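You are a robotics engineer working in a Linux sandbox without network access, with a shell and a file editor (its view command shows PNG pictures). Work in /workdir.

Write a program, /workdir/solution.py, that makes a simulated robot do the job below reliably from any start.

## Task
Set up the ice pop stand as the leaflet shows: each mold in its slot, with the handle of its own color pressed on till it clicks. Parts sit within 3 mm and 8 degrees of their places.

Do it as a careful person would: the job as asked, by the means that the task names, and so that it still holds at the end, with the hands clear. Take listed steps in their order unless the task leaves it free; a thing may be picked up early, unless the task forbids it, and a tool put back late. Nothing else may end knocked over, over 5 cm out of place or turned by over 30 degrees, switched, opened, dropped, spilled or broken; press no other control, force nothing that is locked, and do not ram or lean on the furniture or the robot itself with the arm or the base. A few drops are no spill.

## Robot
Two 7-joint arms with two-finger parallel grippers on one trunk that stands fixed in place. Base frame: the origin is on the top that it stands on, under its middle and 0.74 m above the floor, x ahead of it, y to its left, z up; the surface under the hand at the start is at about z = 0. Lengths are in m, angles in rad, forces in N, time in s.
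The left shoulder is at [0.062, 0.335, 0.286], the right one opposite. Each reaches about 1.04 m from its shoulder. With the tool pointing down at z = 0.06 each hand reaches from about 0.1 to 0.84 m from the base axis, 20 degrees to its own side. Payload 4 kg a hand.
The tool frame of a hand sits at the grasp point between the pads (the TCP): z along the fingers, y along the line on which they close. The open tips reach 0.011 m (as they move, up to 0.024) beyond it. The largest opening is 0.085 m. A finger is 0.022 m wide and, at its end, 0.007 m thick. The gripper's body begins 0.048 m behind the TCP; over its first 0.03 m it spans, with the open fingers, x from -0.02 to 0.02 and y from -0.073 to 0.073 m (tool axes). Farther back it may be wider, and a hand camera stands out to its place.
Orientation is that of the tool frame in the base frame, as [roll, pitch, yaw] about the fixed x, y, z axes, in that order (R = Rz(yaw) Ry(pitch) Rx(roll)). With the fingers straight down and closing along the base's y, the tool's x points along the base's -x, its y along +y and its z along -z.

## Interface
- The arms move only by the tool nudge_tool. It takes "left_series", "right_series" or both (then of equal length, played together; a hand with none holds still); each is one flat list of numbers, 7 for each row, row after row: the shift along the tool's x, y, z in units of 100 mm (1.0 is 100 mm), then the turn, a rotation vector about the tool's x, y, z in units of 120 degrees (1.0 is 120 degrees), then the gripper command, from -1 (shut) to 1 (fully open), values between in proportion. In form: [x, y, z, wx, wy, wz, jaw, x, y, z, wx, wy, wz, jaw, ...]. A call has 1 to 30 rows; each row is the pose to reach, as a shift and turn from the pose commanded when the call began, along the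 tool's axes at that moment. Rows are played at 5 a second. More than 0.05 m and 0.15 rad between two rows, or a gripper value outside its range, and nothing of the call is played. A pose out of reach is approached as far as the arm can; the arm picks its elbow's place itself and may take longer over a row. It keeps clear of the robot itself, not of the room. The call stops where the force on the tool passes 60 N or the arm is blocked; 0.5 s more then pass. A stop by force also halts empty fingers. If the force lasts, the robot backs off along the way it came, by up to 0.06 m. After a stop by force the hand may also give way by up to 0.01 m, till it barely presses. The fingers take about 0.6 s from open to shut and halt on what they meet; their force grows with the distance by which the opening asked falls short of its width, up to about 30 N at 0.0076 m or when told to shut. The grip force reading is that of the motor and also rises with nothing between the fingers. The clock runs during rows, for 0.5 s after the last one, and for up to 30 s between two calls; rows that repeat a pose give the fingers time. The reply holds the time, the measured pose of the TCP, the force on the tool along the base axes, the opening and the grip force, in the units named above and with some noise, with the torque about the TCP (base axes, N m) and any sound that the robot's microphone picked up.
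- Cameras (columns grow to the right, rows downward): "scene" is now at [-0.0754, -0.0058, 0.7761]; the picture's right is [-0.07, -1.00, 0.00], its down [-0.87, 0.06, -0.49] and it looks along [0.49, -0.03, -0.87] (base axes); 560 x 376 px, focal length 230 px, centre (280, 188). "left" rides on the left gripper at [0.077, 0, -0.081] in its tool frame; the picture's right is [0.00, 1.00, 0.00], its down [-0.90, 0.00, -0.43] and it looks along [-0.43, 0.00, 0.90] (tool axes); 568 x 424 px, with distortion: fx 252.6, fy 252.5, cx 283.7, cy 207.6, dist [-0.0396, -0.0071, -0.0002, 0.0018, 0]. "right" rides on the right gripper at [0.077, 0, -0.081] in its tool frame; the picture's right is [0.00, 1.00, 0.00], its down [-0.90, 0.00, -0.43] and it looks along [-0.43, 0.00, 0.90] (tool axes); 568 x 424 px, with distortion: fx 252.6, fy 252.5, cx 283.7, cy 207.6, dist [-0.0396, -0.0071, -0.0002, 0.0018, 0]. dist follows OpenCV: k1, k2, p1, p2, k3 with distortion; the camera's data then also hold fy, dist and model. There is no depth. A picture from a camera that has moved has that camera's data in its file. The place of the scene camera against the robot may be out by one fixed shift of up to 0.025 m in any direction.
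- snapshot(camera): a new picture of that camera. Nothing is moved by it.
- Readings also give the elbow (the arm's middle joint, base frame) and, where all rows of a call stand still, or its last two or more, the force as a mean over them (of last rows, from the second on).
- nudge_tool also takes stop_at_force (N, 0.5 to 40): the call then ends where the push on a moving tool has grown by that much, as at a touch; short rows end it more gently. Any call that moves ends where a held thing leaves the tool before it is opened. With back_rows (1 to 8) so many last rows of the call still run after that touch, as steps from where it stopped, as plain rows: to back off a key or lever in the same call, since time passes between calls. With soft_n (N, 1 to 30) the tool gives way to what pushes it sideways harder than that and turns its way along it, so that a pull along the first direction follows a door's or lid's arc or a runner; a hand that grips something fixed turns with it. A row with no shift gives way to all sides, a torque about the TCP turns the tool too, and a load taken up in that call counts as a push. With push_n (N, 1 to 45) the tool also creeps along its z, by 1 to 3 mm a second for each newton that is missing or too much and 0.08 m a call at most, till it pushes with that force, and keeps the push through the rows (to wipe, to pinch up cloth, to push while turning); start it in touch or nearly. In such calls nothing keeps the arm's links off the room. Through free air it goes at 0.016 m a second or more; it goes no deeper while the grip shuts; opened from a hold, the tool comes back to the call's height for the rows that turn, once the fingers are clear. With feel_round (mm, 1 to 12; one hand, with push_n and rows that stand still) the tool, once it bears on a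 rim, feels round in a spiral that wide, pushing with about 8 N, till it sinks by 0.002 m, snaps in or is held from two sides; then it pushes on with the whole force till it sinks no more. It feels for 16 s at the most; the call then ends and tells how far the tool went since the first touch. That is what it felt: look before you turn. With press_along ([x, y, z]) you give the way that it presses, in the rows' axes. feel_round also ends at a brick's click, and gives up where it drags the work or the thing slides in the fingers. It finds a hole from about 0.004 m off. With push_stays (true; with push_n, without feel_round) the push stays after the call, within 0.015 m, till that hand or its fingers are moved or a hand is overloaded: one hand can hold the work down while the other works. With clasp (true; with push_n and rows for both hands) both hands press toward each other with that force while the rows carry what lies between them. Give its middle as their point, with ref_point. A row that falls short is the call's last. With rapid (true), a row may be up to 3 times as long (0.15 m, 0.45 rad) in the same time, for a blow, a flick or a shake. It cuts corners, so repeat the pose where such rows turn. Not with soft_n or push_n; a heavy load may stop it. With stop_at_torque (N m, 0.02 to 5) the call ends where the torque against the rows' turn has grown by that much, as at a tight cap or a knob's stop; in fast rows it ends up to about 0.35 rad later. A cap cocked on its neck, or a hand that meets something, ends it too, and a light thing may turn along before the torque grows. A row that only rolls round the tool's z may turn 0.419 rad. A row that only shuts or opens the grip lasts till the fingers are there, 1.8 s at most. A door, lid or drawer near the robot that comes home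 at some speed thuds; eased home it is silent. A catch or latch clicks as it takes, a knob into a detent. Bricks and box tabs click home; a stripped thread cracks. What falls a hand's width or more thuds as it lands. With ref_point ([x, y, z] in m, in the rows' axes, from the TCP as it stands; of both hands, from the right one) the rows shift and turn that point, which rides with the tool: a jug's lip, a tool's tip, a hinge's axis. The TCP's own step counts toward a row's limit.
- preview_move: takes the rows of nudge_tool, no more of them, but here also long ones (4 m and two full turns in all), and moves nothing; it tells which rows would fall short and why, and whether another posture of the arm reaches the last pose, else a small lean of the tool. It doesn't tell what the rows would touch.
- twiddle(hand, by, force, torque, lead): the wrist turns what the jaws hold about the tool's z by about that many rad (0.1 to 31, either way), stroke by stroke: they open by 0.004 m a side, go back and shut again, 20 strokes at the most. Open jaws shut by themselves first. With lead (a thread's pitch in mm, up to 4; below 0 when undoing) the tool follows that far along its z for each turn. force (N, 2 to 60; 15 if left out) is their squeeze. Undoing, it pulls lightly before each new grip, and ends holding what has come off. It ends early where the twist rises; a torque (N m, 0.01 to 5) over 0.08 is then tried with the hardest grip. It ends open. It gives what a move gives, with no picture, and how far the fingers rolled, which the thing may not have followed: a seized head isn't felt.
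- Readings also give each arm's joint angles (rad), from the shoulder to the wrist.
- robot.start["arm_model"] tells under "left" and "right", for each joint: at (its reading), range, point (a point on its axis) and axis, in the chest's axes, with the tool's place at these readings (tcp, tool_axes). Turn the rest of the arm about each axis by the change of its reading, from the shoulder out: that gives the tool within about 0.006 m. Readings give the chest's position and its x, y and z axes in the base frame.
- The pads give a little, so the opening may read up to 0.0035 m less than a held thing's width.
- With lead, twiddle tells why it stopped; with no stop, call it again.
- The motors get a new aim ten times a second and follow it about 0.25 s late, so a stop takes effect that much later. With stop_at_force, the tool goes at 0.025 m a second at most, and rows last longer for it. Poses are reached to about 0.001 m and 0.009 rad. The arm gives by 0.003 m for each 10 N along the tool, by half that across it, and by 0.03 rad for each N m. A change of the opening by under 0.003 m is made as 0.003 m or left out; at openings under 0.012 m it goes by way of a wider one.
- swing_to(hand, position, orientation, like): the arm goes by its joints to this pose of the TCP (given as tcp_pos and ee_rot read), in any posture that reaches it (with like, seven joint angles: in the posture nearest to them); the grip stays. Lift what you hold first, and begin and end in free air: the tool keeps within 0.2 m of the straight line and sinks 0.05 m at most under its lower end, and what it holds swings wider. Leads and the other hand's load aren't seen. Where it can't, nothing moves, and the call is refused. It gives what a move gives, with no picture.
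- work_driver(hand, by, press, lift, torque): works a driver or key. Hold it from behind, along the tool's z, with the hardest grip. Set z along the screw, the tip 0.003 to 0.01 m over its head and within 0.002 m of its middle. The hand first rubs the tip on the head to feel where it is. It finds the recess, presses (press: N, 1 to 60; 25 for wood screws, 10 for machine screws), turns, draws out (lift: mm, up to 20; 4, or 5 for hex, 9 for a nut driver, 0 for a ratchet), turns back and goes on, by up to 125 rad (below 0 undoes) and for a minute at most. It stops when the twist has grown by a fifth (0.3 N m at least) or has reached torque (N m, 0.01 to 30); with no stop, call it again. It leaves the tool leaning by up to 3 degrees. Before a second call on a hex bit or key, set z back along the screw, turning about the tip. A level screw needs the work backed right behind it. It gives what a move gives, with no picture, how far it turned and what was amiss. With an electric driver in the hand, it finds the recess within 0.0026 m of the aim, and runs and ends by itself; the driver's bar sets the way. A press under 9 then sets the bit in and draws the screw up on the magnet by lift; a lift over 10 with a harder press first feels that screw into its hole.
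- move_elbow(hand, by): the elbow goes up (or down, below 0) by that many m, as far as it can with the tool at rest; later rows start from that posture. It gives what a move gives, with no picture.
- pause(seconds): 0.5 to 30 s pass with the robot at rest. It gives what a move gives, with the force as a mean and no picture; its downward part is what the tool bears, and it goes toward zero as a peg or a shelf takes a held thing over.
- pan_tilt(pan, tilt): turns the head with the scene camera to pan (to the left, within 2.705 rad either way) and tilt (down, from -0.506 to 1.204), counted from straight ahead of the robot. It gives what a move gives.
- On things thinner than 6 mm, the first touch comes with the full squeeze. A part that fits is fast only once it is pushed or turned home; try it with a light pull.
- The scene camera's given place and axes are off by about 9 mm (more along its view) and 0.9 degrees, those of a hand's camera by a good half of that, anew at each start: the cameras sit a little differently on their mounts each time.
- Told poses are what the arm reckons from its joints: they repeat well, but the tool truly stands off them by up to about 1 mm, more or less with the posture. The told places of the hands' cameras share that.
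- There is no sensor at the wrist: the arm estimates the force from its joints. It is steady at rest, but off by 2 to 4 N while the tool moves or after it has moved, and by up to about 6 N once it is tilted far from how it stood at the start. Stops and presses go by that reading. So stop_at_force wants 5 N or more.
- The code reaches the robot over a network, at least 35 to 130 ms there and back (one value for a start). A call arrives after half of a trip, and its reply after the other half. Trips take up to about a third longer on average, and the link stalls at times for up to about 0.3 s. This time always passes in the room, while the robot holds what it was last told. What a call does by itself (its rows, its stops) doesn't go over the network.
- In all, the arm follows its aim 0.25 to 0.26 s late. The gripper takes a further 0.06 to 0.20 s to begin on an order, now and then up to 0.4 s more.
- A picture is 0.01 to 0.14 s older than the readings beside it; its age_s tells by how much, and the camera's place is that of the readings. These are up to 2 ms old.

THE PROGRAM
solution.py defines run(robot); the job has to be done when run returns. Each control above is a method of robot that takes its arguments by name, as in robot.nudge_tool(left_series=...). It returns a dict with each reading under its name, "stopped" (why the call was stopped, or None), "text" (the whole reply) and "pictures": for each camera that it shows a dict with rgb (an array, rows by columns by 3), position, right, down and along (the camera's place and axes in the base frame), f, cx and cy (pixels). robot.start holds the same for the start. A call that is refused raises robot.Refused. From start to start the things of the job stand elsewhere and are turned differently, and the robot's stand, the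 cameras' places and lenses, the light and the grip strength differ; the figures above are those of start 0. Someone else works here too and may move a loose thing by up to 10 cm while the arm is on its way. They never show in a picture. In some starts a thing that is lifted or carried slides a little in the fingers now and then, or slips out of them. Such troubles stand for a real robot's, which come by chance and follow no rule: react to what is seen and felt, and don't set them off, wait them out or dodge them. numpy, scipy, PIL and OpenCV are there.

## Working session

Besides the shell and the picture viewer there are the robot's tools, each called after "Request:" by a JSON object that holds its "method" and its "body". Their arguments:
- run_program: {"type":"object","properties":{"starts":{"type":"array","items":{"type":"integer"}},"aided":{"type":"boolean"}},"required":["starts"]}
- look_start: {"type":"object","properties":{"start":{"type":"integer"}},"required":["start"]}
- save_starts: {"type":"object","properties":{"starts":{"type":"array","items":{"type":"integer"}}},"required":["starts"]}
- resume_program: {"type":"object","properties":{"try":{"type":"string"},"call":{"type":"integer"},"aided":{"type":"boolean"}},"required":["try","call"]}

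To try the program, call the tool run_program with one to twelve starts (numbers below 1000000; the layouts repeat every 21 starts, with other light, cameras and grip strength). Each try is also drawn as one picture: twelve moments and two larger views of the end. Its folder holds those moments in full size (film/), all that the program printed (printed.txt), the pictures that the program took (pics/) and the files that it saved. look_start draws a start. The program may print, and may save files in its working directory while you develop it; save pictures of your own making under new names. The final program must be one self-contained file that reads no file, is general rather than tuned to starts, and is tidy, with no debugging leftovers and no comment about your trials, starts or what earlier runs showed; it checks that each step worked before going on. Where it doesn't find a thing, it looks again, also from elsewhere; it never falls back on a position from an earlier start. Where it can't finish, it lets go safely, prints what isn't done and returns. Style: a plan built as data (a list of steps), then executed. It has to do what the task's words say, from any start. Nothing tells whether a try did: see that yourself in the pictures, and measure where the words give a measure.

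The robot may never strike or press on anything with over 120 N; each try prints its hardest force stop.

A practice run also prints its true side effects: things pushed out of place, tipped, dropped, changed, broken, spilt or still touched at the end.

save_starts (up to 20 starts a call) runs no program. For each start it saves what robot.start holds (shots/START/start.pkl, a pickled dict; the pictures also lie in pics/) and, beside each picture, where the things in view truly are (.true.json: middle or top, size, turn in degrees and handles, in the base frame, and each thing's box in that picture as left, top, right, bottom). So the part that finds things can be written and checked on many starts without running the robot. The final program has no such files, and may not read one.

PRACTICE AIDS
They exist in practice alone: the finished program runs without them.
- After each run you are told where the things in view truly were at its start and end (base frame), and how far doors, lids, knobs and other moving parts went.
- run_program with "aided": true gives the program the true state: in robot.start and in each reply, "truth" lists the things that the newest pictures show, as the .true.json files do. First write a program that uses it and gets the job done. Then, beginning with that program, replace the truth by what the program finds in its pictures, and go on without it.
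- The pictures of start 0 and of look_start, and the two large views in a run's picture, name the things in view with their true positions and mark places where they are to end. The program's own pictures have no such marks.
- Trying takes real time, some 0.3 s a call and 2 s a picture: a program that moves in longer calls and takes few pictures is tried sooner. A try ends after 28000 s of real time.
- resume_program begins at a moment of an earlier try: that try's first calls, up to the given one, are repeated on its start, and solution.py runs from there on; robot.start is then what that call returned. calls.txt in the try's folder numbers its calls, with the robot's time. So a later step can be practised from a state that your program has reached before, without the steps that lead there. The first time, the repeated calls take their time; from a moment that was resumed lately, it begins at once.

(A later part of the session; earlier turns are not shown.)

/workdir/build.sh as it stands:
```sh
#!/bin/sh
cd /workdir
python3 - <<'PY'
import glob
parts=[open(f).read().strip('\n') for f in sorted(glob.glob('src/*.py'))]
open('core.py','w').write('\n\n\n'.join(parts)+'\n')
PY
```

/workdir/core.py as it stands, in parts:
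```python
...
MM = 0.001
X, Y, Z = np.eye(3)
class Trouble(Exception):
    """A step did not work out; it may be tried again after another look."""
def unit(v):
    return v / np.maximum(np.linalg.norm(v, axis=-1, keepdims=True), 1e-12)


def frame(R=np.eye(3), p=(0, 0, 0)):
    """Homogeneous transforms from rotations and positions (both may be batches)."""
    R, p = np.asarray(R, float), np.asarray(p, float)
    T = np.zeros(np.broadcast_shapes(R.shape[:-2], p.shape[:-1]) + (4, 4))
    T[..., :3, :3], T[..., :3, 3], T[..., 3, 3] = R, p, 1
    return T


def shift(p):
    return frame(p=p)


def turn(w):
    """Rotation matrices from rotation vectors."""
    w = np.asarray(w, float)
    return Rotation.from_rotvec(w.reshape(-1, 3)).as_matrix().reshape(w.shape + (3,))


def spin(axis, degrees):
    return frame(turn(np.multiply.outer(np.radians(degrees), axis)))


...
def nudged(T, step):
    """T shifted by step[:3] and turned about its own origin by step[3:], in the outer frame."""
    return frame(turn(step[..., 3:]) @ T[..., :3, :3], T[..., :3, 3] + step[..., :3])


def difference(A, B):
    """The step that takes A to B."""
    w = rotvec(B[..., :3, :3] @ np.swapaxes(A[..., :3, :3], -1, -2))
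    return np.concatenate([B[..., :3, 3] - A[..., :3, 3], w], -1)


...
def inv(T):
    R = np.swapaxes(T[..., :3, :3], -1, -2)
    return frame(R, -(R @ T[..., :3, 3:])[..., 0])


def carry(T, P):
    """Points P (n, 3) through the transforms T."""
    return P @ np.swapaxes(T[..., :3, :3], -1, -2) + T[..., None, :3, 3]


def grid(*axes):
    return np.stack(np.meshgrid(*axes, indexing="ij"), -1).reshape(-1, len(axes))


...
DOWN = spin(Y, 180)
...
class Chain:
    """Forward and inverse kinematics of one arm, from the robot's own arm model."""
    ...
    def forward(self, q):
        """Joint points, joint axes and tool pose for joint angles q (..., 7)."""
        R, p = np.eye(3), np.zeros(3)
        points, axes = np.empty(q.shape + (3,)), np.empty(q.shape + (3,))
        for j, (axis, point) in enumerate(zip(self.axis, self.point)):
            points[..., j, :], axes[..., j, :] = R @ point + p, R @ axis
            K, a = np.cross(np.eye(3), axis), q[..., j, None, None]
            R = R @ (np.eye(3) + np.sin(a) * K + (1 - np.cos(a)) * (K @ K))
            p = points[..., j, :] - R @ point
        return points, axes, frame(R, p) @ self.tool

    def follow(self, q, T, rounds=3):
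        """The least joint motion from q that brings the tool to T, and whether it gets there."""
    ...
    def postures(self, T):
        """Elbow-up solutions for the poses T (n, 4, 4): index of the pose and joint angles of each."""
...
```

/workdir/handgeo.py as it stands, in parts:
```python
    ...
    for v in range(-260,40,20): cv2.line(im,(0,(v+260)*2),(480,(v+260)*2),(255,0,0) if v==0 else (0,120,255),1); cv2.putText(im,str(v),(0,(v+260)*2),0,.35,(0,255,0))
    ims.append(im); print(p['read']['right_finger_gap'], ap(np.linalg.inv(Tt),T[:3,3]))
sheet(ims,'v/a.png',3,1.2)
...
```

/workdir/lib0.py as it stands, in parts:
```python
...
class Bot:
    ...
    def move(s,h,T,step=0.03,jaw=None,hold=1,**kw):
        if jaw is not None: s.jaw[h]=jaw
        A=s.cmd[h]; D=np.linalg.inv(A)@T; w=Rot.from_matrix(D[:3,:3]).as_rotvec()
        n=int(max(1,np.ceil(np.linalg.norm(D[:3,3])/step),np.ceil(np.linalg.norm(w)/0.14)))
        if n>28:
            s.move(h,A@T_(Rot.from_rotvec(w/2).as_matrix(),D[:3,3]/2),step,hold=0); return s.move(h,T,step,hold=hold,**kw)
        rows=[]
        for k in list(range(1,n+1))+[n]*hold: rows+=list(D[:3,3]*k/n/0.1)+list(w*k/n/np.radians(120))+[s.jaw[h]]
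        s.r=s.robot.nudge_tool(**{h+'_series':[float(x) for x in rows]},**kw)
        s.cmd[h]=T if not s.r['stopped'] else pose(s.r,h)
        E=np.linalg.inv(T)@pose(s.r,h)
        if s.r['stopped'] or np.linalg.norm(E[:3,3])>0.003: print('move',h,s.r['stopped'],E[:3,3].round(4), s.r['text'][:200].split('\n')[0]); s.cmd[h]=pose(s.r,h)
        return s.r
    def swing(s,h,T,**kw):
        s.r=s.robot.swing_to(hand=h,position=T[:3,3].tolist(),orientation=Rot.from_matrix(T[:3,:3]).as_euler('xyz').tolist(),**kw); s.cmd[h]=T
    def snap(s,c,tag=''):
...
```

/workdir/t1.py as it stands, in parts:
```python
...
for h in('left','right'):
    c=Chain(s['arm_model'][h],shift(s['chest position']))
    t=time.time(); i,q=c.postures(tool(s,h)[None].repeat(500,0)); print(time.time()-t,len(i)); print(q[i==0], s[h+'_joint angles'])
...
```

```bash
cd /workdir; cat > src/b_shapes.py <<'EOF'
# ---------------------------------------------------------------- shapes

class Solids:
    """A set of boxes with rounded edges: poses, half sizes and rounding radii."""

    def __init__(self, T, half, radius):
        self.T, self.half, self.radius = T, half, radius

    @staticmethod
    def boxes(*spans):
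        """From spans (x0, x1, y0, y1, z0, z1) in mm."""
        s = np.sort(np.array(spans, float).reshape(-1, 3, 2)) * MM
        return Solids(shift(s.mean(2)), np.diff(s)[..., 0] / 2, np.zeros(len(s)))

    @staticmethod
    def rod(a, b, radius):
        z = unit(b - a + 1e-9 * Z)
        x = unit(np.cross(z, X if abs(z[0]) < 0.7 else Y))
        T = frame(np.c_[x, np.cross(z, x), z], (a + b) / 2)
        return Solids(T[None], Z[None] * np.linalg.norm(b - a) / 2, np.array([radius]))

    @staticmethod
    def join(sets):
        sets = [Solids.boxes(), *sets]
        return Solids(*(np.concatenate([getattr(s, k) for s in sets]) for k in ("T", "half", "radius")))

    def __add__(self, other):
        return Solids.join([self, other])

    def __getitem__(self, keep):
        return Solids(self.T[keep], self.half[keep], self.radius[keep])

    def at(self, T):
        return Solids(T @ self.T, self.half, self.radius)

    def local(self, P):
        R, p = self.T[:, :3, :3], self.T[:, :3, 3]
        return (P @ R.transpose(1, 2, 0).reshape(3, -1)).reshape(len(P), 3, len(p)) - np.einsum("bi,bij->jb", p, R)

    def gaps(self, P):
        """Signed distance of each point from each box."""
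        d = np.abs(self.local(P)) - self.half.T
        return np.sqrt((np.maximum(d, 0) ** 2).sum(1)) + np.minimum(d.max(1), 0) - self.radius

    def distance(self, P, within=0.03):
        """Distance of the points (..., 3) from the nearest box; exact up to `within`."""
        flat = P.reshape(-1, 3)
        result = np.full(len(flat), float(within))
        cells = np.floor(flat / 0.08).astype(int) @ [1, 1000, 1000000] if len(flat) > 3000 else np.zeros(len(flat))
        order = np.argsort(cells, kind="stable")
        for group in np.split(order, np.flatnonzero(np.diff(cells[order])) + 1) if len(flat) else ():
            low, high = flat[group].min(0), flat[group].max(0)
            near = self.gaps((low + high)[None] / 2)[0] < np.linalg.norm(high - low) / 2 + within
            if near.any():
                result[group] = np.minimum(self[near].gaps(flat[group]).min(1), within)
        return result.reshape(P.shape[:-1])

    def hide(self, eye, P, grow=0.0):
        """Whether each point is hidden from the eye by a box."""
        start, half = self.local(eye[None]), self.half.T + self.radius + grow
        ray = self.local(P) - start + 1e-12
        a, b = (-half - start) / ray, (half - start) / ray
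        enter, leave = np.minimum(a, b).max(1), np.maximum(a, b).min(1)
        return ((enter < leave) & (enter < 1) & (enter > 0)).any(1)

    def skin(self, spacing):
        """Points on the faces of the boxes."""
        points = []
        for T, half, step in zip(self.T, self.half, np.broadcast_to(spacing, len(self.T))):
            g = grid(*(np.linspace(-1, 1, int(np.ceil(2 * h / step)) + 1) for h in half))
            points.append(carry(T, g[np.abs(g).max(1) > 0.999] * half))
        return np.vstack(points)


def loft(*sections):
    """Corners of a convex body through rounded rectangles (half x, half y, corner radius, z), in mm."""
    angle = np.radians(np.add.outer([0, 90, 180, 270], [0, 30, 60, 90])).ravel()
    sx, sy = np.repeat([[1, -1, -1, 1], [1, 1, -1, -1]], 4, axis=1)
    return MM * np.vstack([np.c_[sx * (a - r) + r * np.cos(angle), sy * (b - r) + r * np.sin(angle), z + 0 * angle]
                           for a, b, r, z in sections])


def finger_tip(gap):
    """How far the finger tips reach beyond the TCP at this opening."""
    return np.sqrt(0.057 ** 2 - (gap / 2 - 0.0063) ** 2) - 0.033


def hand_solids(gap):
    """The gripper and its camera in the tool frame; the two pads come first."""
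    g, t = gap / 2 / MM, finger_tip(gap) / MM
    finger = [(11, g, g + 7, t - 38, t), (8, g + 7, g + 13, t - 42, t - 6), (19.5, g + 1, g + 31, t - 58, t - 41),
              (19.5, g - 3, max(g + 32, 50), t - 74, t - 58), (19.5, 20, max(g + 32, 64), -92, t - 74)]
    spans = [(-x, x, side * y0, side * y1, z0, z1) for x, y0, y1, z0, z1 in finger for side in (1, -1)]
    return Solids.boxes(*spans, (-20, 20, -42, 42, -100, -48), (-36, 36, -36, 36, -200, -99),
                        (-60, -28, -14, 14, -122, -82), (28, 76, -47, 47, -176, -131), (36, 100, -14, 14, -124, -82))


def hand_points(gap, coarse=False):
    return hand_solids(gap).skin(0.04 if coarse else MM * np.r_[[5.5] * 4, 11, 11, [20] * 11])


FULL_GAP = 0.0852
TRUNK = Solids.rod(0 * Z, 0.85 * Z, 0.052)
EOF
cat > src/d_arm.py <<'EOF'
# ---------------------------------------------------------------- one arm

class Arm:
    """Collision checks, routes and motions of one arm."""

    # Balls along upper arm, forearm and wrist: (link, share of its length, radius).
    BALLS = np.array([(0, .15, .062), (0, .3, .052), (0, .45, .05), (0, .6, .05), (0, .75, .056), (0, .88, .064),
                      (0, 1, .068), (1, .17, .062), (1, .34, .052), (1, .5, .046), (1, .67, .044), (1, .84, .052),
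                      (1, 1, .056), (2, .15, .052), (2, .3, .044)])
    EFFORT = np.array([1.0, 1.2, 0.7, 0.8, 0.4, 0.5, 0.25])

    def __init__(self, name, link):
        self.name, self.link, self.other = name, link, None
        chest = frame(np.array(link.reading["chest axes"]).T, link.reading["chest position"])
        self.chain = Chain(link.reading["arm_model"][name], chest)
        top = self.chain.shoulder
        self.column = Solids.rod(top * [1, 1, 0], top, 0.048) + Solids.rod(top - 0.05 * Z, top, 0.066)
        self.jaw = 2 * self.gap / FULL_GAP - 1
        self.load = None
        self.hold = None

    def read(self, key):
        return np.array(self.link.reading[f"{self.name}_{key}"], float)

    @property
    def q(self):
        return self.read("joint angles")

    @property
    def gap(self):
        return float(np.clip(self.read("finger_gap"), 0, FULL_GAP))

    @property
    def pose(self):
        return frame(Rotation.from_euler("xyz", self.read("ee_rot")).as_matrix(), self.read("tcp_pos"))

    def solids(self, q=None, gap=None):
        """The whole arm as an obstacle, as it stands or in the posture q."""
        points, _, tool = self.chain.forward(self.q if q is None else q)
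        shoulder, elbow, wrist = points[1::2]
        tool = self.pose if q is None else tool
        rods = [(shoulder, elbow, 0.055), (elbow, elbow, 0.068), (elbow, wrist, 0.05), (wrist, wrist, 0.056),
                (wrist, wrist + 0.12 * tool[:3, 2], 0.044)]
        return Solids.join([hand_solids(self.gap if gap is None else gap).at(tool), self.column]
                           + [Solids.rod(*rod) for rod in rods])

    def cargo(self):
        """Points on the hand and on what it holds, in the tool frame."""
        points = hand_points(self.gap, coarse=True)
        return points if self.load is None else np.vstack([points, carry(self.hold, self.load.kind.skin)])

    def room(self, q, world, cargo):
        """Free space (up to 0.03 m) round the arm and the given tool-frame points in the postures q (n, 7)."""
        points, _, tool = self.chain.forward(q)
        knots = np.concatenate([points[:, 1::2], tool[:, None, :3, 3]], 1)
        link, share, radius = self.BALLS.T
        link = link.astype(int)
        balls = knots[:, link] + share[:, None] * (knots[:, link + 1] - knots[:, link])
        hand = carry(tool, cargo)
        free = [world.distance(balls, 0.1) - radius, self.column.distance(balls[:, 8:], 0.1) - radius[8:],
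                (world + self.column).distance(hand)]
        outer, size = np.concatenate([balls[:, 12:], hand], 1), np.r_[radius[12:], np.zeros(len(cargo))]
        along = unit(knots[:, 1] - knots[:, 0])[:, None]
        rel = outer - knots[:, :1]
        rel = rel - along * np.clip((rel * along).sum(2, keepdims=True), 0, self.chain.upper)
        free.append(np.linalg.norm(rel, axis=2) - size - 0.055)
        return np.concatenate(free, 1).min(1)

    def strain(self, q):
        """A cost for postures near joint limits, with a straight wrist or with the elbow far out."""
        slack = np.minimum(q - self.chain.low, self.chain.high - q)
        return (3 * np.maximum(0.35 - slack, 0).sum(-1) + np.maximum(0.35 - np.abs(q[..., 5]), 0)
                + 0.25 * np.abs(q[..., 2]) + 0.4 * (q[..., 5] < 0))

    def travel(self, q, start=None):
        return np.linalg.norm((q - (self.q if start is None else start)) * self.EFFORT, axis=-1)

    def route(self, goal, world):
        """Postures that lead to the goal by straight, free lines in joint space; None if none are found."""
        start, cargo = self.q, self.cargo()
        ends = np.array([start, goal])
        tight = np.minimum(self.room(ends, world, cargo) - 2 * MM, 0.02)

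        def free(a, b):
            q = np.linspace(a, b, int(self.travel(b, a) / 0.03) + 2)
            need = np.min([t + 0.04 * self.travel(q, end) for t, end in zip(tight, ends)], 0)
            return all((self.room(q[k::4], world, cargo) >= np.minimum(need[k::4], 0.02)).all()
                       for k in (2, 0, 1, 3) if k < len(q))

        if free(start, goal):
            return [goal]
        random = np.random.default_rng(0)
        trees = [[[start]], [[goal]]]
        for k in range(240):
            grow, meet = trees[k % 2], trees[1 - k % 2]
            aim = start + random.random() * (goal - start) + random.normal(size=7) * (0.2 + k / 300) - [0, 0.2, 0, 0.2, 0, 0, 0]
            aim = np.clip(aim, self.chain.low + 0.15, self.chain.high - 0.15)
            if self.room(aim[None], world, cargo)[0] < 0.02:
                continue
            branch = min(grow, key=lambda b: self.travel(aim, b[-1]))
            if not free(branch[-1], aim):
                continue
            grow.append(branch + [aim])
            for mate in sorted(meet, key=lambda b: self.travel(aim, b[-1]))[:2]:
                if free(aim, mate[-1]):
                    path = (grow[-1] + mate[::-1])[::1 if k % 2 == 0 else -1]
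                    short, i = [], 0
                    while i < len(path) - 1:
                        i = next(j for j in range(len(path) - 1, i, -1) if j == i + 1 or free(path[i], path[j]))
                        short.append(path[i])
                    return short
        return None

    def go(self, goal, world):
        """Swings to the posture, in legs over which the tool stays close to a straight line."""
        path = self.route(goal, world)
        if path is None:
            raise Trouble(f"no free route for the {self.name} arm")
        while path:
            start = self.q
            line = self.chain.forward(np.linspace(start, path[0], 13))[2][:, :3, 3]
            bow = np.linalg.norm(line - np.linspace(line[0], line[-1], 13), axis=1).max()
            if bow > 0.12 or line[:, 2].min() < min(line[0, 2], line[-1, 2]) - 0.03:
                path.insert(0, (start + path[0]) / 2)
                continue
            q = path.pop(0)
            T = self.chain.forward(q)[2]
            self.link.call("swing_to", hand=self.name, position=T[:3, 3].tolist(), like=q.tolist(),
                           orientation=Rotation.from_matrix(T[:3, :3]).as_euler("xyz").tolist())
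            if self.link.stopped or np.abs(self.q - q).max() > 0.35:
                raise Trouble(f"the {self.name} arm did not arrive: {self.link.stopped}")

    def line(self, T, q=None, start=None):
        """Postures along the straight way to T, and whether the arm can follow it."""
        q = self.q if q is None else q
        start = self.chain.forward(q)[2] if start is None else start
        step = difference(start, T)
        count = int(np.max(np.abs(step) / [0.025, 0.025, 0.025, 0.15, 0.15, 0.15])) + 1
        path, good = [], True
        for k in range(1, count + 1):
            q, ok = self.chain.follow(q, nudged(start, step * k / count), 2)
            path.append(q)
            good = good & ok
        return np.array(path), good

    def slide(self, T, pace=0.02, rest=0, **options):
        """Moves the tool straight to T, by `pace` a row; returns why it was stopped, if it was."""
        step = difference(np.eye(4), inv(self.pose) @ T)
        count = int(max(np.linalg.norm(step[:3]) / pace, np.linalg.norm(step[3:]) / 0.1)) + 1
        if count + rest > 30:
            return self.slide(self.pose @ nudged(np.eye(4), step / 2), pace, **options) or self.slide(T, pace, rest, **options)
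        share = np.minimum(np.arange(1, count + rest + 1) / count, 1)
        rows = np.c_[np.outer(share, step / np.repeat([0.1, np.radians(120)], 3)), np.full(len(share), self.jaw)]
        self.link.call("nudge_tool", **{f"{self.name}_series": rows.ravel().tolist()}, **options)
        return self.link.stopped

    def set_gap(self, gap):
        """Drives the fingers to this opening (0 shuts them with full force)."""
        self.jaw = float(np.clip(2 * gap / FULL_GAP - 1, -1, 1))
        self.link.call("nudge_tool", **{f"{self.name}_series": [0, 0, 0, 0, 0, 0, self.jaw] * 3})


class Link:
    """The calls to the robot and its newest readings."""

    def __init__(self, robot):
        self.robot, self.reading, self.stopped, self.text = robot, dict(robot.start), None, ""

    def call(self, name, **arguments):
        try:
            reply = getattr(self.robot, name)(**arguments)
        except self.robot.Refused as why:
            raise Trouble(f"{name} was refused: {why}")
        self.reading.update(reply)
        self.stopped, self.text = reply["stopped"], reply["text"]
        return reply
EOF
cat > dev.py <<'EOF'
"""Development wrapper: logs every call and reply."""
import pickle, time, sys, traceback
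class Logged:
    def __init__(s, robot, path='calls.pkl'):
        s.robot=robot; s.Refused=robot.Refused; s.f=open(path,'wb'); s.n=0
        s.start=s._keep('start',{},robot.start)
    def _keep(s,name,args,r):
        pickle.dump((name,args,r,time.time()),s.f); s.f.flush()
        if isinstance(r,dict):
            s.truth=r.get('truth'); r={k:v for k,v in r.items() if k!='truth'}
        return r
    def __getattr__(s,name):
        def call(**a):
            try: r=getattr(s.robot,name)(**a)
            except s.Refused as e:
                s._keep(name,a,str(e)); raise
            s.n+=1
            return s._keep(name,a,r)
        return call
def load(path):
    out=[]
    with open(path,'rb') as f:
        while True:
            try: out.append(pickle.load(f))
            except (EOFError,pickle.UnpicklingError): return out
EOF
./build.sh
cat > solution.py <<'EOF'
import sys; sys.path.insert(0,'/workdir')
from core import *
import dev, time
np.set_printoptions(precision=2,suppress=True,linewidth=170)
def run(robot):
    robot=dev.Logged(robot); link=Link(robot)
    A={n:Arm(n,link) for n in('left','right')}; A['left'].other=A['right']; A['right'].other=A['left']
    base=TRUNK+Solids.boxes((-500,1000,-1000,1000,-100,100),(470,700,-300,200,0,280),(-500,1000,-1000,-660,0,1000),(740,900,-1000,1000,0,1000))
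    rng=np.random.default_rng(1)
    for k in range(24):
        a=A['left' if k%2 else 'right']; world=base+a.other.solids()
        while True:
            T=shift([rng.uniform(.12,.45),rng.uniform(-.1,.55)*(1 if k%2 else -1),rng.uniform(.14,.3)])@frame(turn(rng.normal(size=3)*[.6,.6,0]))@spin(Z,rng.uniform(0,360))@DOWN
            i,q=a.chain.postures(T[None])
            if len(q)==0: continue
            q=q[a.room(q,world,a.cargo())>.015]
            if len(q): break
        q=q[rng.integers(len(q))]; q0=a.q; c0=link.reading['clock']; n0=robot.n; t=time.time()
        try: a.go(q,world)
        except Trouble as e: print(e)
        print(a.name[0],robot.n-n0,'dq',q-q0,'err',a.q-q,'t',round(link.reading['clock']-c0,1),round(time.time()-t,1),difference(a.pose,T)*1000,file=open('log.txt','a'))
EOF
```

```text
(no output)
```

Request:
{"method": "run_program", "body": {"starts": [0]}}

```text
start 0: the program ran to its end; ended at 294 s after 71 calls; force stops 2, the hardest at 72 N; side effects: none; picture: runs/007_start0/film.png
truly, at the start (base frame, m): ice pop mold middle [0.372, 0.31, 0.045], turned -90.0 degrees; ice pop mold middle [0.17, 0.28, 0.041], turned -159.0 degrees; ice pop mold middle [0.338, 0.145, 0.045], turned 111.0 degrees; ice pop mold middle [0.191, 0.126, 0.041], turned 122.0 degrees; ice pop mold middle [0.253, 0.401, 0.041], turned 64.0 degrees; ice pop mold middle [0.338, 0.22, 0.045], turned 134.0 degrees; ice pop handle middle [0.347, -0.471, 0.023], turned -178.0 degrees; ice pop handle middle [0.273, -0.496, 0.019], turned 9.0 degrees; ice pop handle middle [0.303, -0.298, 0.023], turned 114.0 degrees; ice pop handle middle [0.423, -0.49, 0.019], turned 86.0 degrees; ice pop handle middle [0.41, -0.166, 0.019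], turned -20.0 degrees; ice pop handle middle [0.203, -0.411, 0.014], turned 108.0 degrees; parts tray middle [0.33, -0.348, 0.018], turned -90.0 degrees; leaflet middle [0.579, -0.034, 0.133], turned -92.0 degrees; ice pop stand middle [0.315, -0.063, 0.024], turned -90.0 degrees; parts tray middle [0.33, 0.222, 0.007], turned -90.0 degrees
truly, at the end (base frame, m): ice pop mold middle [0.372, 0.31, 0.045], turned -90.0 degrees; ice pop mold middle [0.17, 0.28, 0.041], turned -159.0 degrees; ice pop mold middle [0.338, 0.145, 0.045], turned 111.0 degrees; ice pop mold middle [0.191, 0.126, 0.041], turned 122.0 degrees; ice pop mold middle [0.253, 0.401, 0.041], turned 64.0 degrees; ice pop mold middle [0.338, 0.22, 0.045], turned 134.0 degrees; ice pop handle middle [0.347, -0.471, 0.023], turned -178.0 degrees; ice pop handle middle [0.273, -0.496, 0.019], turned 9.0 degrees; ice pop handle middle [0.303, -0.298, 0.023], turned 114.0 degrees; ice pop handle middle [0.423, -0.49, 0.019], turned 86.0 degrees; ice pop handle middle [0.41, -0.166, 0.019], turned -20.0 degrees; ice pop handle middle [0.203, -0.411, 0.014], turned 108.0 degrees; parts tray middle [0.33, -0.348, 0.018], turned -90.0 degrees; parts tray middle [0.33, 0.222, 0.007], turned -90.0 degrees; leaflet middle [0.579, -0.034, 0.133], turned -92.0 degrees; ice pop stand middle [0.315, -0.063, 0.024], turned -90.0 degrees
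truly, parts that move: tall freezer door turns from 0 (shut) to 112 (open) degrees: 0 at the start, 0 to 0 on the way, 0 at the end
the right arm did not arrive: None
the right arm did not arrive: stopped (right hand): the force on the tool passed its limit at 72 N (the readings are from after the stop); the commanded pose is now the measured one
the left arm did not arrive: None
the right arm did not arrive: stopped (right hand): the force on the tool passed its limit at 60 N (the readings are from after the stop); the commanded pose is now the measured one
the right arm did not arrive: stopped (right hand): the arm was blocked (hand on something outside); the commanded pose is now the measured one
```

```bash
cd /workdir; cat runs/007_start0/log.txt; python3 -c "
import dev,numpy as np
np.set_printoptions(precision=2,suppress=True,linewidth=170)
L=dev.load('runs/007_start0/calls.pkl'); last=L[0][2]
for k,(n,a,r,t) in enumerate(L[1:]):
    h=a['hand']
    if isinstance(r,str): print(r); continue
    e=np.array(r[h+'_joint angles'])-a['like']; d=np.array(a['like'])-last[h+'_joint angles']
    if abs(e).max()>.05 or k<25: print(k+1,h[0],np.array(last[h+'_joint angles']),np.array(a['like']),'err',e,'dt',round(r['clock']-last['clock'],1),'max',abs(d).max().round(2),np.array(a['position']),str(r['stopped'])[:30])
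    last=r
"
```

```text
r 6 dq [ 1.39 -0.01  2.12  0.43 -3.21 -2.62 -3.91] err [-0.01  0.   -0.01 -0.    0.   -0.01 -0.01] t 18.8 7.4 [-0.3  -0.2   0.47  0.91 -2.85 -0.61]
l 2 dq [ 0.89 -0.32  0.77  1.13  2.35 -1.95 -4.49] err [ 0.04 -0.    0.05  0.   -0.02 -0.    0.02] t 14.6 5.4 [-0.05 -0.27 -0.2   2.45  0.12  3.45]
r 3 dq [-1.09 -0.79 -0.44  0.18  2.52  2.13  4.23] err [ 0.05 -0.    0.04  0.    0.01 -0.   -0.01] t 14.6 5.3 [ 0.23 -0.02  0.32  3.17 -2.2  -2.78]
l 1 dq [-0.39  0.29  0.41 -0.6   0.29 -1.25  4.94] err [-0.05 -0.02 -0.09 -0.    0.02  0.02 -0.05] t 15.0 4.6 [-0.12  0.4  -0.13 -4.81 -0.58 -1.64]
r 4 dq [-0.9   0.15 -0.05  0.17  2.51 -1.76 -2.14] err [ 0.04  0.    0.04  0.01 -0.01  0.    0.01] t 11.2 4.8 [ 0.28 -0.39  0.51  0.04  2.03  0.85]
l 4 dq [ 1.14 -0.13  0.09  0.33 -2.6   2.77 -5.71] err [ 0.04  0.01  0.05 -0.   -0.01 -0.    0.02] t 19.7 7.7 [-0.04  0.38 -0.33 -1.17  0.82  2.44]
r 3 dq [ 0.83 -0.15  0.41 -0.02 -3.36  1.46 -0.61] err [-1.07 -0.53 -0.44 -0.72 -1.48  0.07  0.64] t 17.6 6.1 [ 128.11  -27.8  -765.46 1500.3  1263.33  534.59]
l 1 dq [-2.83  0.01 -1.41  0.05 -0.1  -0.04  0.17] err [ 0.06 -0.01  0.07  0.   -0.01  0.    0.02] t 7.9 3.4 [ 0.6  -0.29 -0.1  -2.91 -3.75 -1.19]
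r 3 dq [ 2.7   1.06 -0.46 -0.   -0.33 -2.42 -3.13] err [-1.65 -0.43  0.3  -0.93 -0.43  1.48  2.55] t 9.0 4.1 [-166.46  457.   -864.88 1242.83 1176.25 -436.96]
l 2 dq [ 1.06 -0.26  0.82  0.08  2.81 -1.77  3.28] err [-0.38  0.01 -0.38 -0.01  0.   -0.   -0.01] t 11.2 5.1 [ 0.45  0.32 -0.52 -1.61  0.2   0.8 ]
r 1 dq [ 0.6  -0.35  0.57  1.57  0.51 -0.84  2.57] err [-0.68  0.31 -0.68 -1.57 -0.36  0.7  -2.59] t 2.0 1.1 [ -232.1    -13.54  -862.57 -2086.99  2131.61   983.89]
l 4 dq [ 1.7   0.33  0.84 -0.24 -3.3   2.02 -3.51] err [-0.03 -0.02 -0.05  0.    0.01 -0.01 -0.02] t 13.5 5.1 [ 0.91 -0.67 -0.47  1.32  1.9  -0.79]
r 1 dq [ 0.86  0.41 -0.24  1.27  3.52  1.35  1.93] err [-0.5  -0.41  0.41 -1.24 -3.04 -1.17 -1.44] t 3.0 1.4 [ -57.72  171.91 -973.78 1562.46 1285.64 -710.66]
l 1 dq [-2.53 -0.48 -1.78  0.35  0.03 -0.7   2.66] err [ 0.08  0.01  0.06  0.    0.02 -0.01 -0.02] t 8.4 3.3 [-0.51 -0.11 -0.15  1.89  1.25  2.05]
r 4 dq [ 0.06  0.07  0.99  1.61  2.26  0.75 -0.45] err [ 0.06 -0.    0.06 -0.    0.01  0.    0.  ] t 11.7 4.5 [-0.18  0.18 -0.4  -1.49  0.29 -4.05]
l 3 dq [ 0.98  0.35  0.86 -0.48 -2.55 -2.02 -2.26] err [-0.02  0.   -0.03  0.    0.    0.   -0.  ] t 10.2 3.9 [0.26 0.53 0.5  1.29 2.39 2.6 ]
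r 4 dq [ 0.63  0.38 -0.96 -0.36 -2.73 -1.68  1.94] err [ 0.03  0.    0.04 -0.   -0.02 -0.    0.02] t 12.9 6.1 [-0.18 -0.83 -0.25  0.46 -1.03 -0.39]
l 3 dq [-0.32 -0.38 -0.88  0.71  5.08  0.71  2.38] err [ 0.04  0.01  0.03  0.    0.01  0.01 -0.01] t 17.1 7.3 [-0.29 -0.41 -0.16  0.65 -0.98  1.08]
r 5 dq [ 1.   -0.25 -0.04 -0.1   3.43  2.29 -2.76] err [-0.05 -0.   -0.06 -0.    0.    0.   -0.01] t 15.3 6.9 [ 0.42  0.12 -0.19 -3.86 -1.27 -0.43]
l 4 dq [-0.5  -0.13  0.43 -0.15 -5.14  0.15  0.01] err [ 0.09  0.01  0.06 -0.    0.07 -0.01 -0.07] t 20.1 8.0 [ 0.05 -0.18 -0.05 -3.07 -4.2   3.58]
r 2 dq [-1.66  0.27  0.06 -0.33 -0.97  0.15 -0.84] err [ 0.   -0.    0.01  0.   -0.    0.    0.  ] t 6.2 2.5 [ 0.57  0.18 -0.39 -0.02  0.36  2.49]
l 2 dq [ 1.8   0.79  0.39 -0.2   0.18 -1.03 -1.11] err [-0.01  0.   -0.02 -0.    0.   -0.   -0.01] t 6.3 2.6 [-0.15  0.51  0.19 -0.98  0.52  4.29]
r 4 dq [ 0.44 -0.26 -0.46  0.61 -1.68 -2.26  1.25] err [ 0.03  0.    0.03  0.   -0.   -0.   -0.  ] t 12.8 5.6 [ 0.11 -0.85  0.19  1.74  1.27  0.9 ]
l 4 dq [-0.47 -0.17  1.41  0.25  2.15  3.05  0.59] err [-0.   -0.03 -0.03 -0.    0.   -0.02 -0.03] t 14.4 6.2 [ 0.15  0.8   0.06 -4.53  0.36  2.02]
1 r [-1.01  0.66 -1.67  1.68  0.66  1.54  2.44] [-0.71  0.51 -1.3   1.4   0.2   1.35  2.23] err [ 0. -0.  0. -0. -0.  0.  0.] dt 2.2 max 0.46 [ 0.49 -0.19  0.38] None
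2 r [-0.71  0.5  -1.3   1.4   0.19  1.35  2.23] [-0.61  0.35 -0.86  1.61 -0.3   0.72  1.38] err [ 0.    0.    0.   -0.    0.01  0.   -0.  ] dt 3.3 max 0.85 [ 0.6  -0.16  0.38] None
3 r [-0.6   0.35 -0.86  1.6  -0.29  0.72  1.38] [-0.51  0.19 -0.42  1.81 -0.79  0.09  0.54] err [-0.02  0.   -0.02 -0.    0.04  0.   -0.03] dt 3.3 max 0.84 [ 0.69 -0.38  0.43] None
4 r [-0.52  0.19 -0.44  1.81 -0.75  0.09  0.51] [-0.13  0.25 -0.05  2.1  -1.62 -0.45 -0.63] err [-0.01 -0.   -0.01  0.    0.01  0.   -0.  ] dt 4.2 max 1.14 [ 0.57 -0.51  0.27] None
5 r [-0.14  0.25 -0.06  2.1  -1.61 -0.45 -0.64] [ 0.26  0.31  0.34  2.38 -2.49 -0.99 -1.77] err [-0.02 -0.   -0.03  0.    0.01 -0.   -0.01] dt 4.1 max 1.14 [ 0.21 -0.51  0.18] None
6 r [ 0.24  0.3   0.31  2.38 -2.48 -1.   -1.78] [ 0.38  0.65  0.45  2.11 -2.55 -1.08 -1.47] err [-0.01  0.   -0.01 -0.    0.   -0.01 -0.01] dt 1.7 max 0.34 [ 0.29 -0.52  0.16] None
7 l [ 0.41  0.43 -0.31  1.15  0.13  1.58  2.44] [0.86 0.26 0.07 1.72 1.3  0.6  0.19] err [-0.02  0.   -0.02 -0.01 -0.01  0.01  0.01] dt 7.3 max 2.25 [0.61 0.01 0.42] None
8 l [0.84 0.27 0.05 1.71 1.3  0.61 0.21] [ 1.3   0.1   0.45  2.29  2.48 -0.37 -2.05] err [ 0.04 -0.    0.05  0.   -0.02 -0.    0.02] dt 7.3 max 2.26 [ 0.27 -0.01  0.2 ] None
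9 r [ 0.37  0.65  0.44  2.11 -2.55 -1.08 -1.48] [ 0.04  0.23  0.21  2.02 -1.75 -0.53 -0.2 ] err [ 0.02  0.    0.03  0.   -0.01  0.01  0.01] dt 4.5 max 1.28 [ 0.56 -0.57  0.32] None
10 r [ 0.07  0.23  0.24  2.02 -1.76 -0.52 -0.19] [-0.28 -0.2  -0.02  1.93 -0.95  0.02  1.08] err [-0.01  0.   -0.   -0.    0.12  0.01 -0.13] dt 4.4 max 1.27 [ 0.58 -0.46  0.6 ] None
11 r [-0.29 -0.2  -0.03  1.92 -0.83  0.02  0.95] [-0.72 -0.14  0.    2.29 -0.03  1.05  2.75] err [ 0.05 -0.    0.04  0.    0.01 -0.   -0.01] dt 5.7 max 1.8 [ 0.21 -0.45  0.22] None
12 l [ 1.34  0.1   0.5   2.29  2.46 -0.38 -2.03] [ 0.95  0.39  0.91  1.69  2.75 -1.62  2.91] err [-0.05 -0.02 -0.09 -0.    0.02  0.02 -0.05] dt 15.0 max 4.94 [0.34 0.18 0.28] None
13 r [-0.67 -0.14  0.05  2.29 -0.02  1.04  2.73] [-0.45 -0.25 -0.22  2.11  0.33  0.61  2.64] err [-0. -0. -0. -0. -0.  0.  0.] dt 2.1 max 0.43 [ 0.43 -0.47  0.37] None
14 r [-0.46 -0.26 -0.23  2.11  0.33  0.61  2.64] [-0.89 -0.22 -0.29  2.17  1.27 -0.2   1.69] err [ 0.04  0.    0.03 -0.    0.03  0.01 -0.03] dt 3.6 max 0.96 [ 0.5  -0.55  0.48] None
15 r [-0.86 -0.22 -0.26  2.16  1.3  -0.19  1.66] [-1.33 -0.19 -0.35  2.22  2.21 -1.02  0.73] err [ 0.07  0.    0.06  0.    0.01  0.01 -0.01] dt 3.8 max 0.93 [ 0.39 -0.44  0.33] None
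16 r [-1.26 -0.18 -0.3   2.23  2.22 -1.    0.72] [-1.57  0.    0.    2.46  2.49 -0.72  0.59] err [ 0.04  0.    0.04  0.01 -0.01  0.    0.01] dt 1.7 max 0.31 [ 0.18 -0.55  0.18] None
17 l [ 0.9   0.37  0.82  1.69  2.78 -1.61  2.86] [ 1.08  0.17  0.85  1.44  2.05 -0.98  1.24] err [-0.04 -0.01 -0.05  0.    0.01  0.01 -0.  ] dt 5.5 max 1.63 [ 0.52 -0.06  0.56] None
18 l [ 1.04  0.17  0.8   1.45  2.06 -0.97  1.24] [ 1.26 -0.03  0.88  1.2   1.32 -0.35 -0.39] err [-0.14  0.01 -0.13 -0.    0.01 -0.01 -0.02] dt 5.6 max 1.62 [0.53 0.03 0.96] None
19 l [ 1.12 -0.02  0.74  1.19  1.33 -0.36 -0.41] [ 1.58  0.11  0.83  1.61  0.75  0.4  -1.63] err [-0.08 -0.01 -0.1  -0.    0.04  0.01 -0.04] dt 4.4 max 1.22 [ 0.55 -0.06  0.56] None
20 l [ 1.5   0.11  0.73  1.61  0.79  0.41 -1.66] [ 2.04  0.24  0.91  2.02  0.18  1.16 -2.84] err [ 0.04  0.01  0.05 -0.   -0.01 -0.    0.02] dt 4.2 max 1.18 [0.22 0.1  0.23] None
21 r [-1.53 -0.    0.04  2.47  2.49 -0.72  0.59] [-1.17 -0.14 -0.19  2.26  2.35 -0.88  0.63] err [-0.02  0.   -0.02 -0.   -0.   -0.    0.01] dt 2.5 max 0.36 [ 0.36 -0.47  0.28] None
22 r [-1.19 -0.13 -0.21  2.26  2.35 -0.88  0.63] [-0.79 -0.42 -0.09  1.99  0.92 -0.67  0.2 ] err [ 0.06  0.    0.04  0.   -0.    0.02  0.02] dt 4.9 max 1.43 [ 0.47 -0.45  0.78] None
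23 r [-0.73 -0.41 -0.06  2.    0.91 -0.65  0.22] [-0.38 -0.7   0.02  1.73 -0.51 -0.46 -0.24] err [-1.38  0.02 -0.01 -0.   -1.84  1.27  0.87] dt 10.2 max 1.42 [ 0.19 -0.47  1.02] None
24 l [ 2.08  0.25  0.96  2.02  0.17  1.16 -2.82] [-0.75  0.26 -0.45  2.07  0.07  1.12 -2.65] err [ 0.06 -0.01  0.07  0.   -0.01  0.    0.02] dt 7.9 max 2.83 [0.29 0.41 0.19] None
25 r [-1.77 -0.68  0.01  1.73 -2.35  0.81  0.62] [-2.31 -0.59  0.    1.06 -2.9   0.1   0.63] err [-0.01  0.    0.    0.    0.08  0.   -0.09] dt 3.5 max 0.72 [ 0.05 -0.35  1.2 ] None
26 r [-2.32 -0.58  0.01  1.06 -2.83  0.1   0.54] [-1.56 -0.31 -0.15  0.95 -2.85  0.01  0.12] err [-0.01 -0.   -0.    0.   -0.08  0.01  0.07] dt 2.8 max 0.76 [ 0.14 -0.56  1.19] None
27 r [-1.56 -0.31 -0.15  0.95 -2.92  0.02  0.18] [-0.8  -0.04 -0.3   0.83 -2.87 -0.07 -0.31] err [ 0.08 -0.02  0.15 -0.04 -0.24 -0.05  0.35] dt 2.7 max 0.77 [ 0.45 -0.54  1.13] stopped (right hand): the forc
29 l [-0.19  0.13  0.01  2.11  1.47  0.24 -1.01] [ 0.37 -0.    0.45  2.15  2.86 -0.65  0.64] err [-0.38  0.01 -0.38 -0.01  0.   -0.   -0.01] dt 5.6 max 1.65 [0.44 0.31 0.25] None
30 r [-0.67 -0.06 -0.12  0.79 -3.1  -0.14  0.07] [-0.28 -0.63  0.04  1.45 -2.74 -0.87  1.6 ] err [-0.46  0.53 -0.27 -0.67 -0.21  0.59 -1.55] dt 2.0 max 1.54 [ 0.29 -0.51  0.81] stopped (right hand): the forc
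31 l [-0.01  0.01  0.07  2.13  2.87 -0.65  0.64] [ 0.33 -0.06  0.3   1.73  1.95 -0.23 -0.39] err [-0.1   0.01 -0.09 -0.   -0.01 -0.01  0.01] dt 3.8 max 1.03 [0.65 0.25 0.62] None
32 l [ 0.23 -0.06  0.21  1.73  1.94 -0.24 -0.39] [ 0.66 -0.14  0.53  1.33  1.03  0.2  -1.42] err [-0.07  0.01 -0.06 -0.   -0.04 -0.01  0.03] dt 3.8 max 1.03 [0.61 0.35 0.88] None
33 l [ 0.59 -0.13  0.48  1.33  0.99  0.19 -1.4 ] [ 1.14  0.11  0.69  1.62  0.28  0.78 -2.14] err [-0.09 -0.   -0.1  -0.    0.03  0.01 -0.02] dt 2.9 max 0.74 [0.57 0.13 0.43] None
35 r [-0.72 -0.1  -0.21  0.79 -2.98 -0.26  0.07] [-0.39  0.02 -0.2   1.23 -1.32  0.25  0.94] err [ 0.02 -0.12  0.16 -0.41 -1.18 -0.34 -0.38] dt 3.0 max 1.66 [ 0.66 -0.37  0.88] stopped (right hand): the arm 
36 l [ 1.66  0.33  0.86  1.9  -0.42  1.36 -2.9 ] [-0.87 -0.14 -0.92  2.25 -0.39  0.66 -0.24] err [ 0.08  0.01  0.06  0.    0.02 -0.01 -0.02] dt 8.4 max 2.66 [0.38 0.24 0.24] None
37 r [-0.46 -0.1  -0.09  0.84 -2.5  -0.04  0.53] [-0.13 -0.78  0.59  1.78 -1.09  0.69  0.13] err [-0.14  0.06  0.02  0.   -0.15  0.14  0.08] dt 5.3 max 1.41 [ 0.27 -0.5   0.82] None
39 r [-0.22 -0.32  0.75  2.08 -0.7   0.85  0.13] [-0.15  0.06  0.91  2.38 -0.15  0.87  0.03] err [-0.06  0.   -0.06 -0.   -0.    0.    0.01] dt 2.5 max 0.55 [ 0.18 -0.48  0.16] None
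40 r [-0.21  0.06  0.85  2.38 -0.15  0.88  0.04] [-0.39 -0.03  0.9   2.45 -0.24  0.71  0.07] err [ 0.06 -0.    0.06 -0.    0.01  0.    0.  ] dt 1.5 max 0.18 [ 0.17 -0.52  0.16] None
42 l [-0.52 -0.24 -0.64  1.84 -0.72  0.55 -0.26] [-0.17 -0.01 -0.32  1.81 -1.82 -0.41 -1.39] err [-0.14  0.   -0.13  0.    0.02  0.01 -0.01] dt 4.1 max 1.13 [0.64 0.36 0.54] None
46 r [ 0.23 -0.23  0.25  2.15 -2.02 -0.82  1.29] [ 0.38 -0.02  0.47  2.01 -2.85 -1.35  1.48] err [-0.15  0.01 -0.15 -0.   -0.   -0.   -0.  ] dt 3.2 max 0.83 [ 0.28 -0.44  0.28] None
48 l [ 0.17  0.21 -0.03  1.77 -2.92 -1.36 -2.52] [ 0.05  0.06 -0.3   1.84 -1.26 -1.01 -1.67] err [ 0.16 -0.01  0.16 -0.   -0.01  0.01  0.  ] dt 5.6 max 1.65 [0.62 0.4  0.62] None
51 r [ 0.32  0.35  0.04  2.08 -2.98 -0.96  2.03] [-0.01  0.05  0.03  2.38 -2.24 -1.14  2.31] err [ 0.05 -0.01  0.06  0.   -0.    0.01  0.  ] dt 3.2 max 0.74 [ 0.23 -0.56  0.26] None
52 r [ 0.04  0.04  0.09  2.38 -2.24 -1.13  2.31] [ 0.23  0.1   0.08  2.17 -1.71 -0.67  1.7 ] err [-0.09  0.   -0.1  -0.01  0.   -0.01  0.  ] dt 2.6 max 0.61 [ 0.54 -0.45  0.33] None
55 r [ 0.82  0.27  0.07  1.53 -0.12  0.71 -0.11] [ 1.33  0.1   0.    1.98  0.45  1.33 -0.72] err [-0.05 -0.   -0.06 -0.    0.    0.   -0.01] dt 2.6 max 0.62 [ 0.25 -0.12  0.28] None
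56 l [-0.11 -0.15 -0.88  2.48  2.17 -0.64 -0.15] [-0.44 -0.29 -0.51  2.24  1.71 -0.31 -0.02] err [ 0.06  0.01  0.04 -0.    0.02  0.02 -0.01] dt 3.5 max 0.46 [0.49 0.19 0.42] None
59 l [-0.73 -0.35 -0.32  2.17 -0.81 -0.22 -0.07] [-0.61 -0.28 -0.45  2.33 -2.97 -0.49 -0.14] err [ 0.09  0.01  0.06 -0.    0.07 -0.01 -0.07] dt 6.8 max 2.16 [0.39 0.41 0.29] None
62 l [-0.53 -0.27 -0.39  2.33 -2.9  -0.5  -0.21] [ 0.37  0.13 -0.2   2.23 -2.82 -1.02 -0.76] err [-0.06  0.01 -0.07 -0.    0.01 -0.   -0.02] dt 3.2 max 0.9 [0.28 0.28 0.19] None
68 l [ 1.26  0.52 -0.02  2.13 -2.72 -1.53 -1.33] [ 1.04  0.05  1.05  1.94 -2.9  -1.33 -1.05] err [-0.13  0.   -0.14 -0.01  0.   -0.01 -0.01] dt 3.5 max 1.07 [0.33 0.4  0.29] None
70 l [ 0.84  0.2   1.14  2.15 -1.72  0.08 -0.93] [ 0.81  0.28  1.27  2.26 -1.15  0.8  -0.83] err [-0.03 -0.03 -0.06  0.    0.01 -0.04 -0.02] dt 2.9 max 0.72 [0.47 0.3  0.21] None
```

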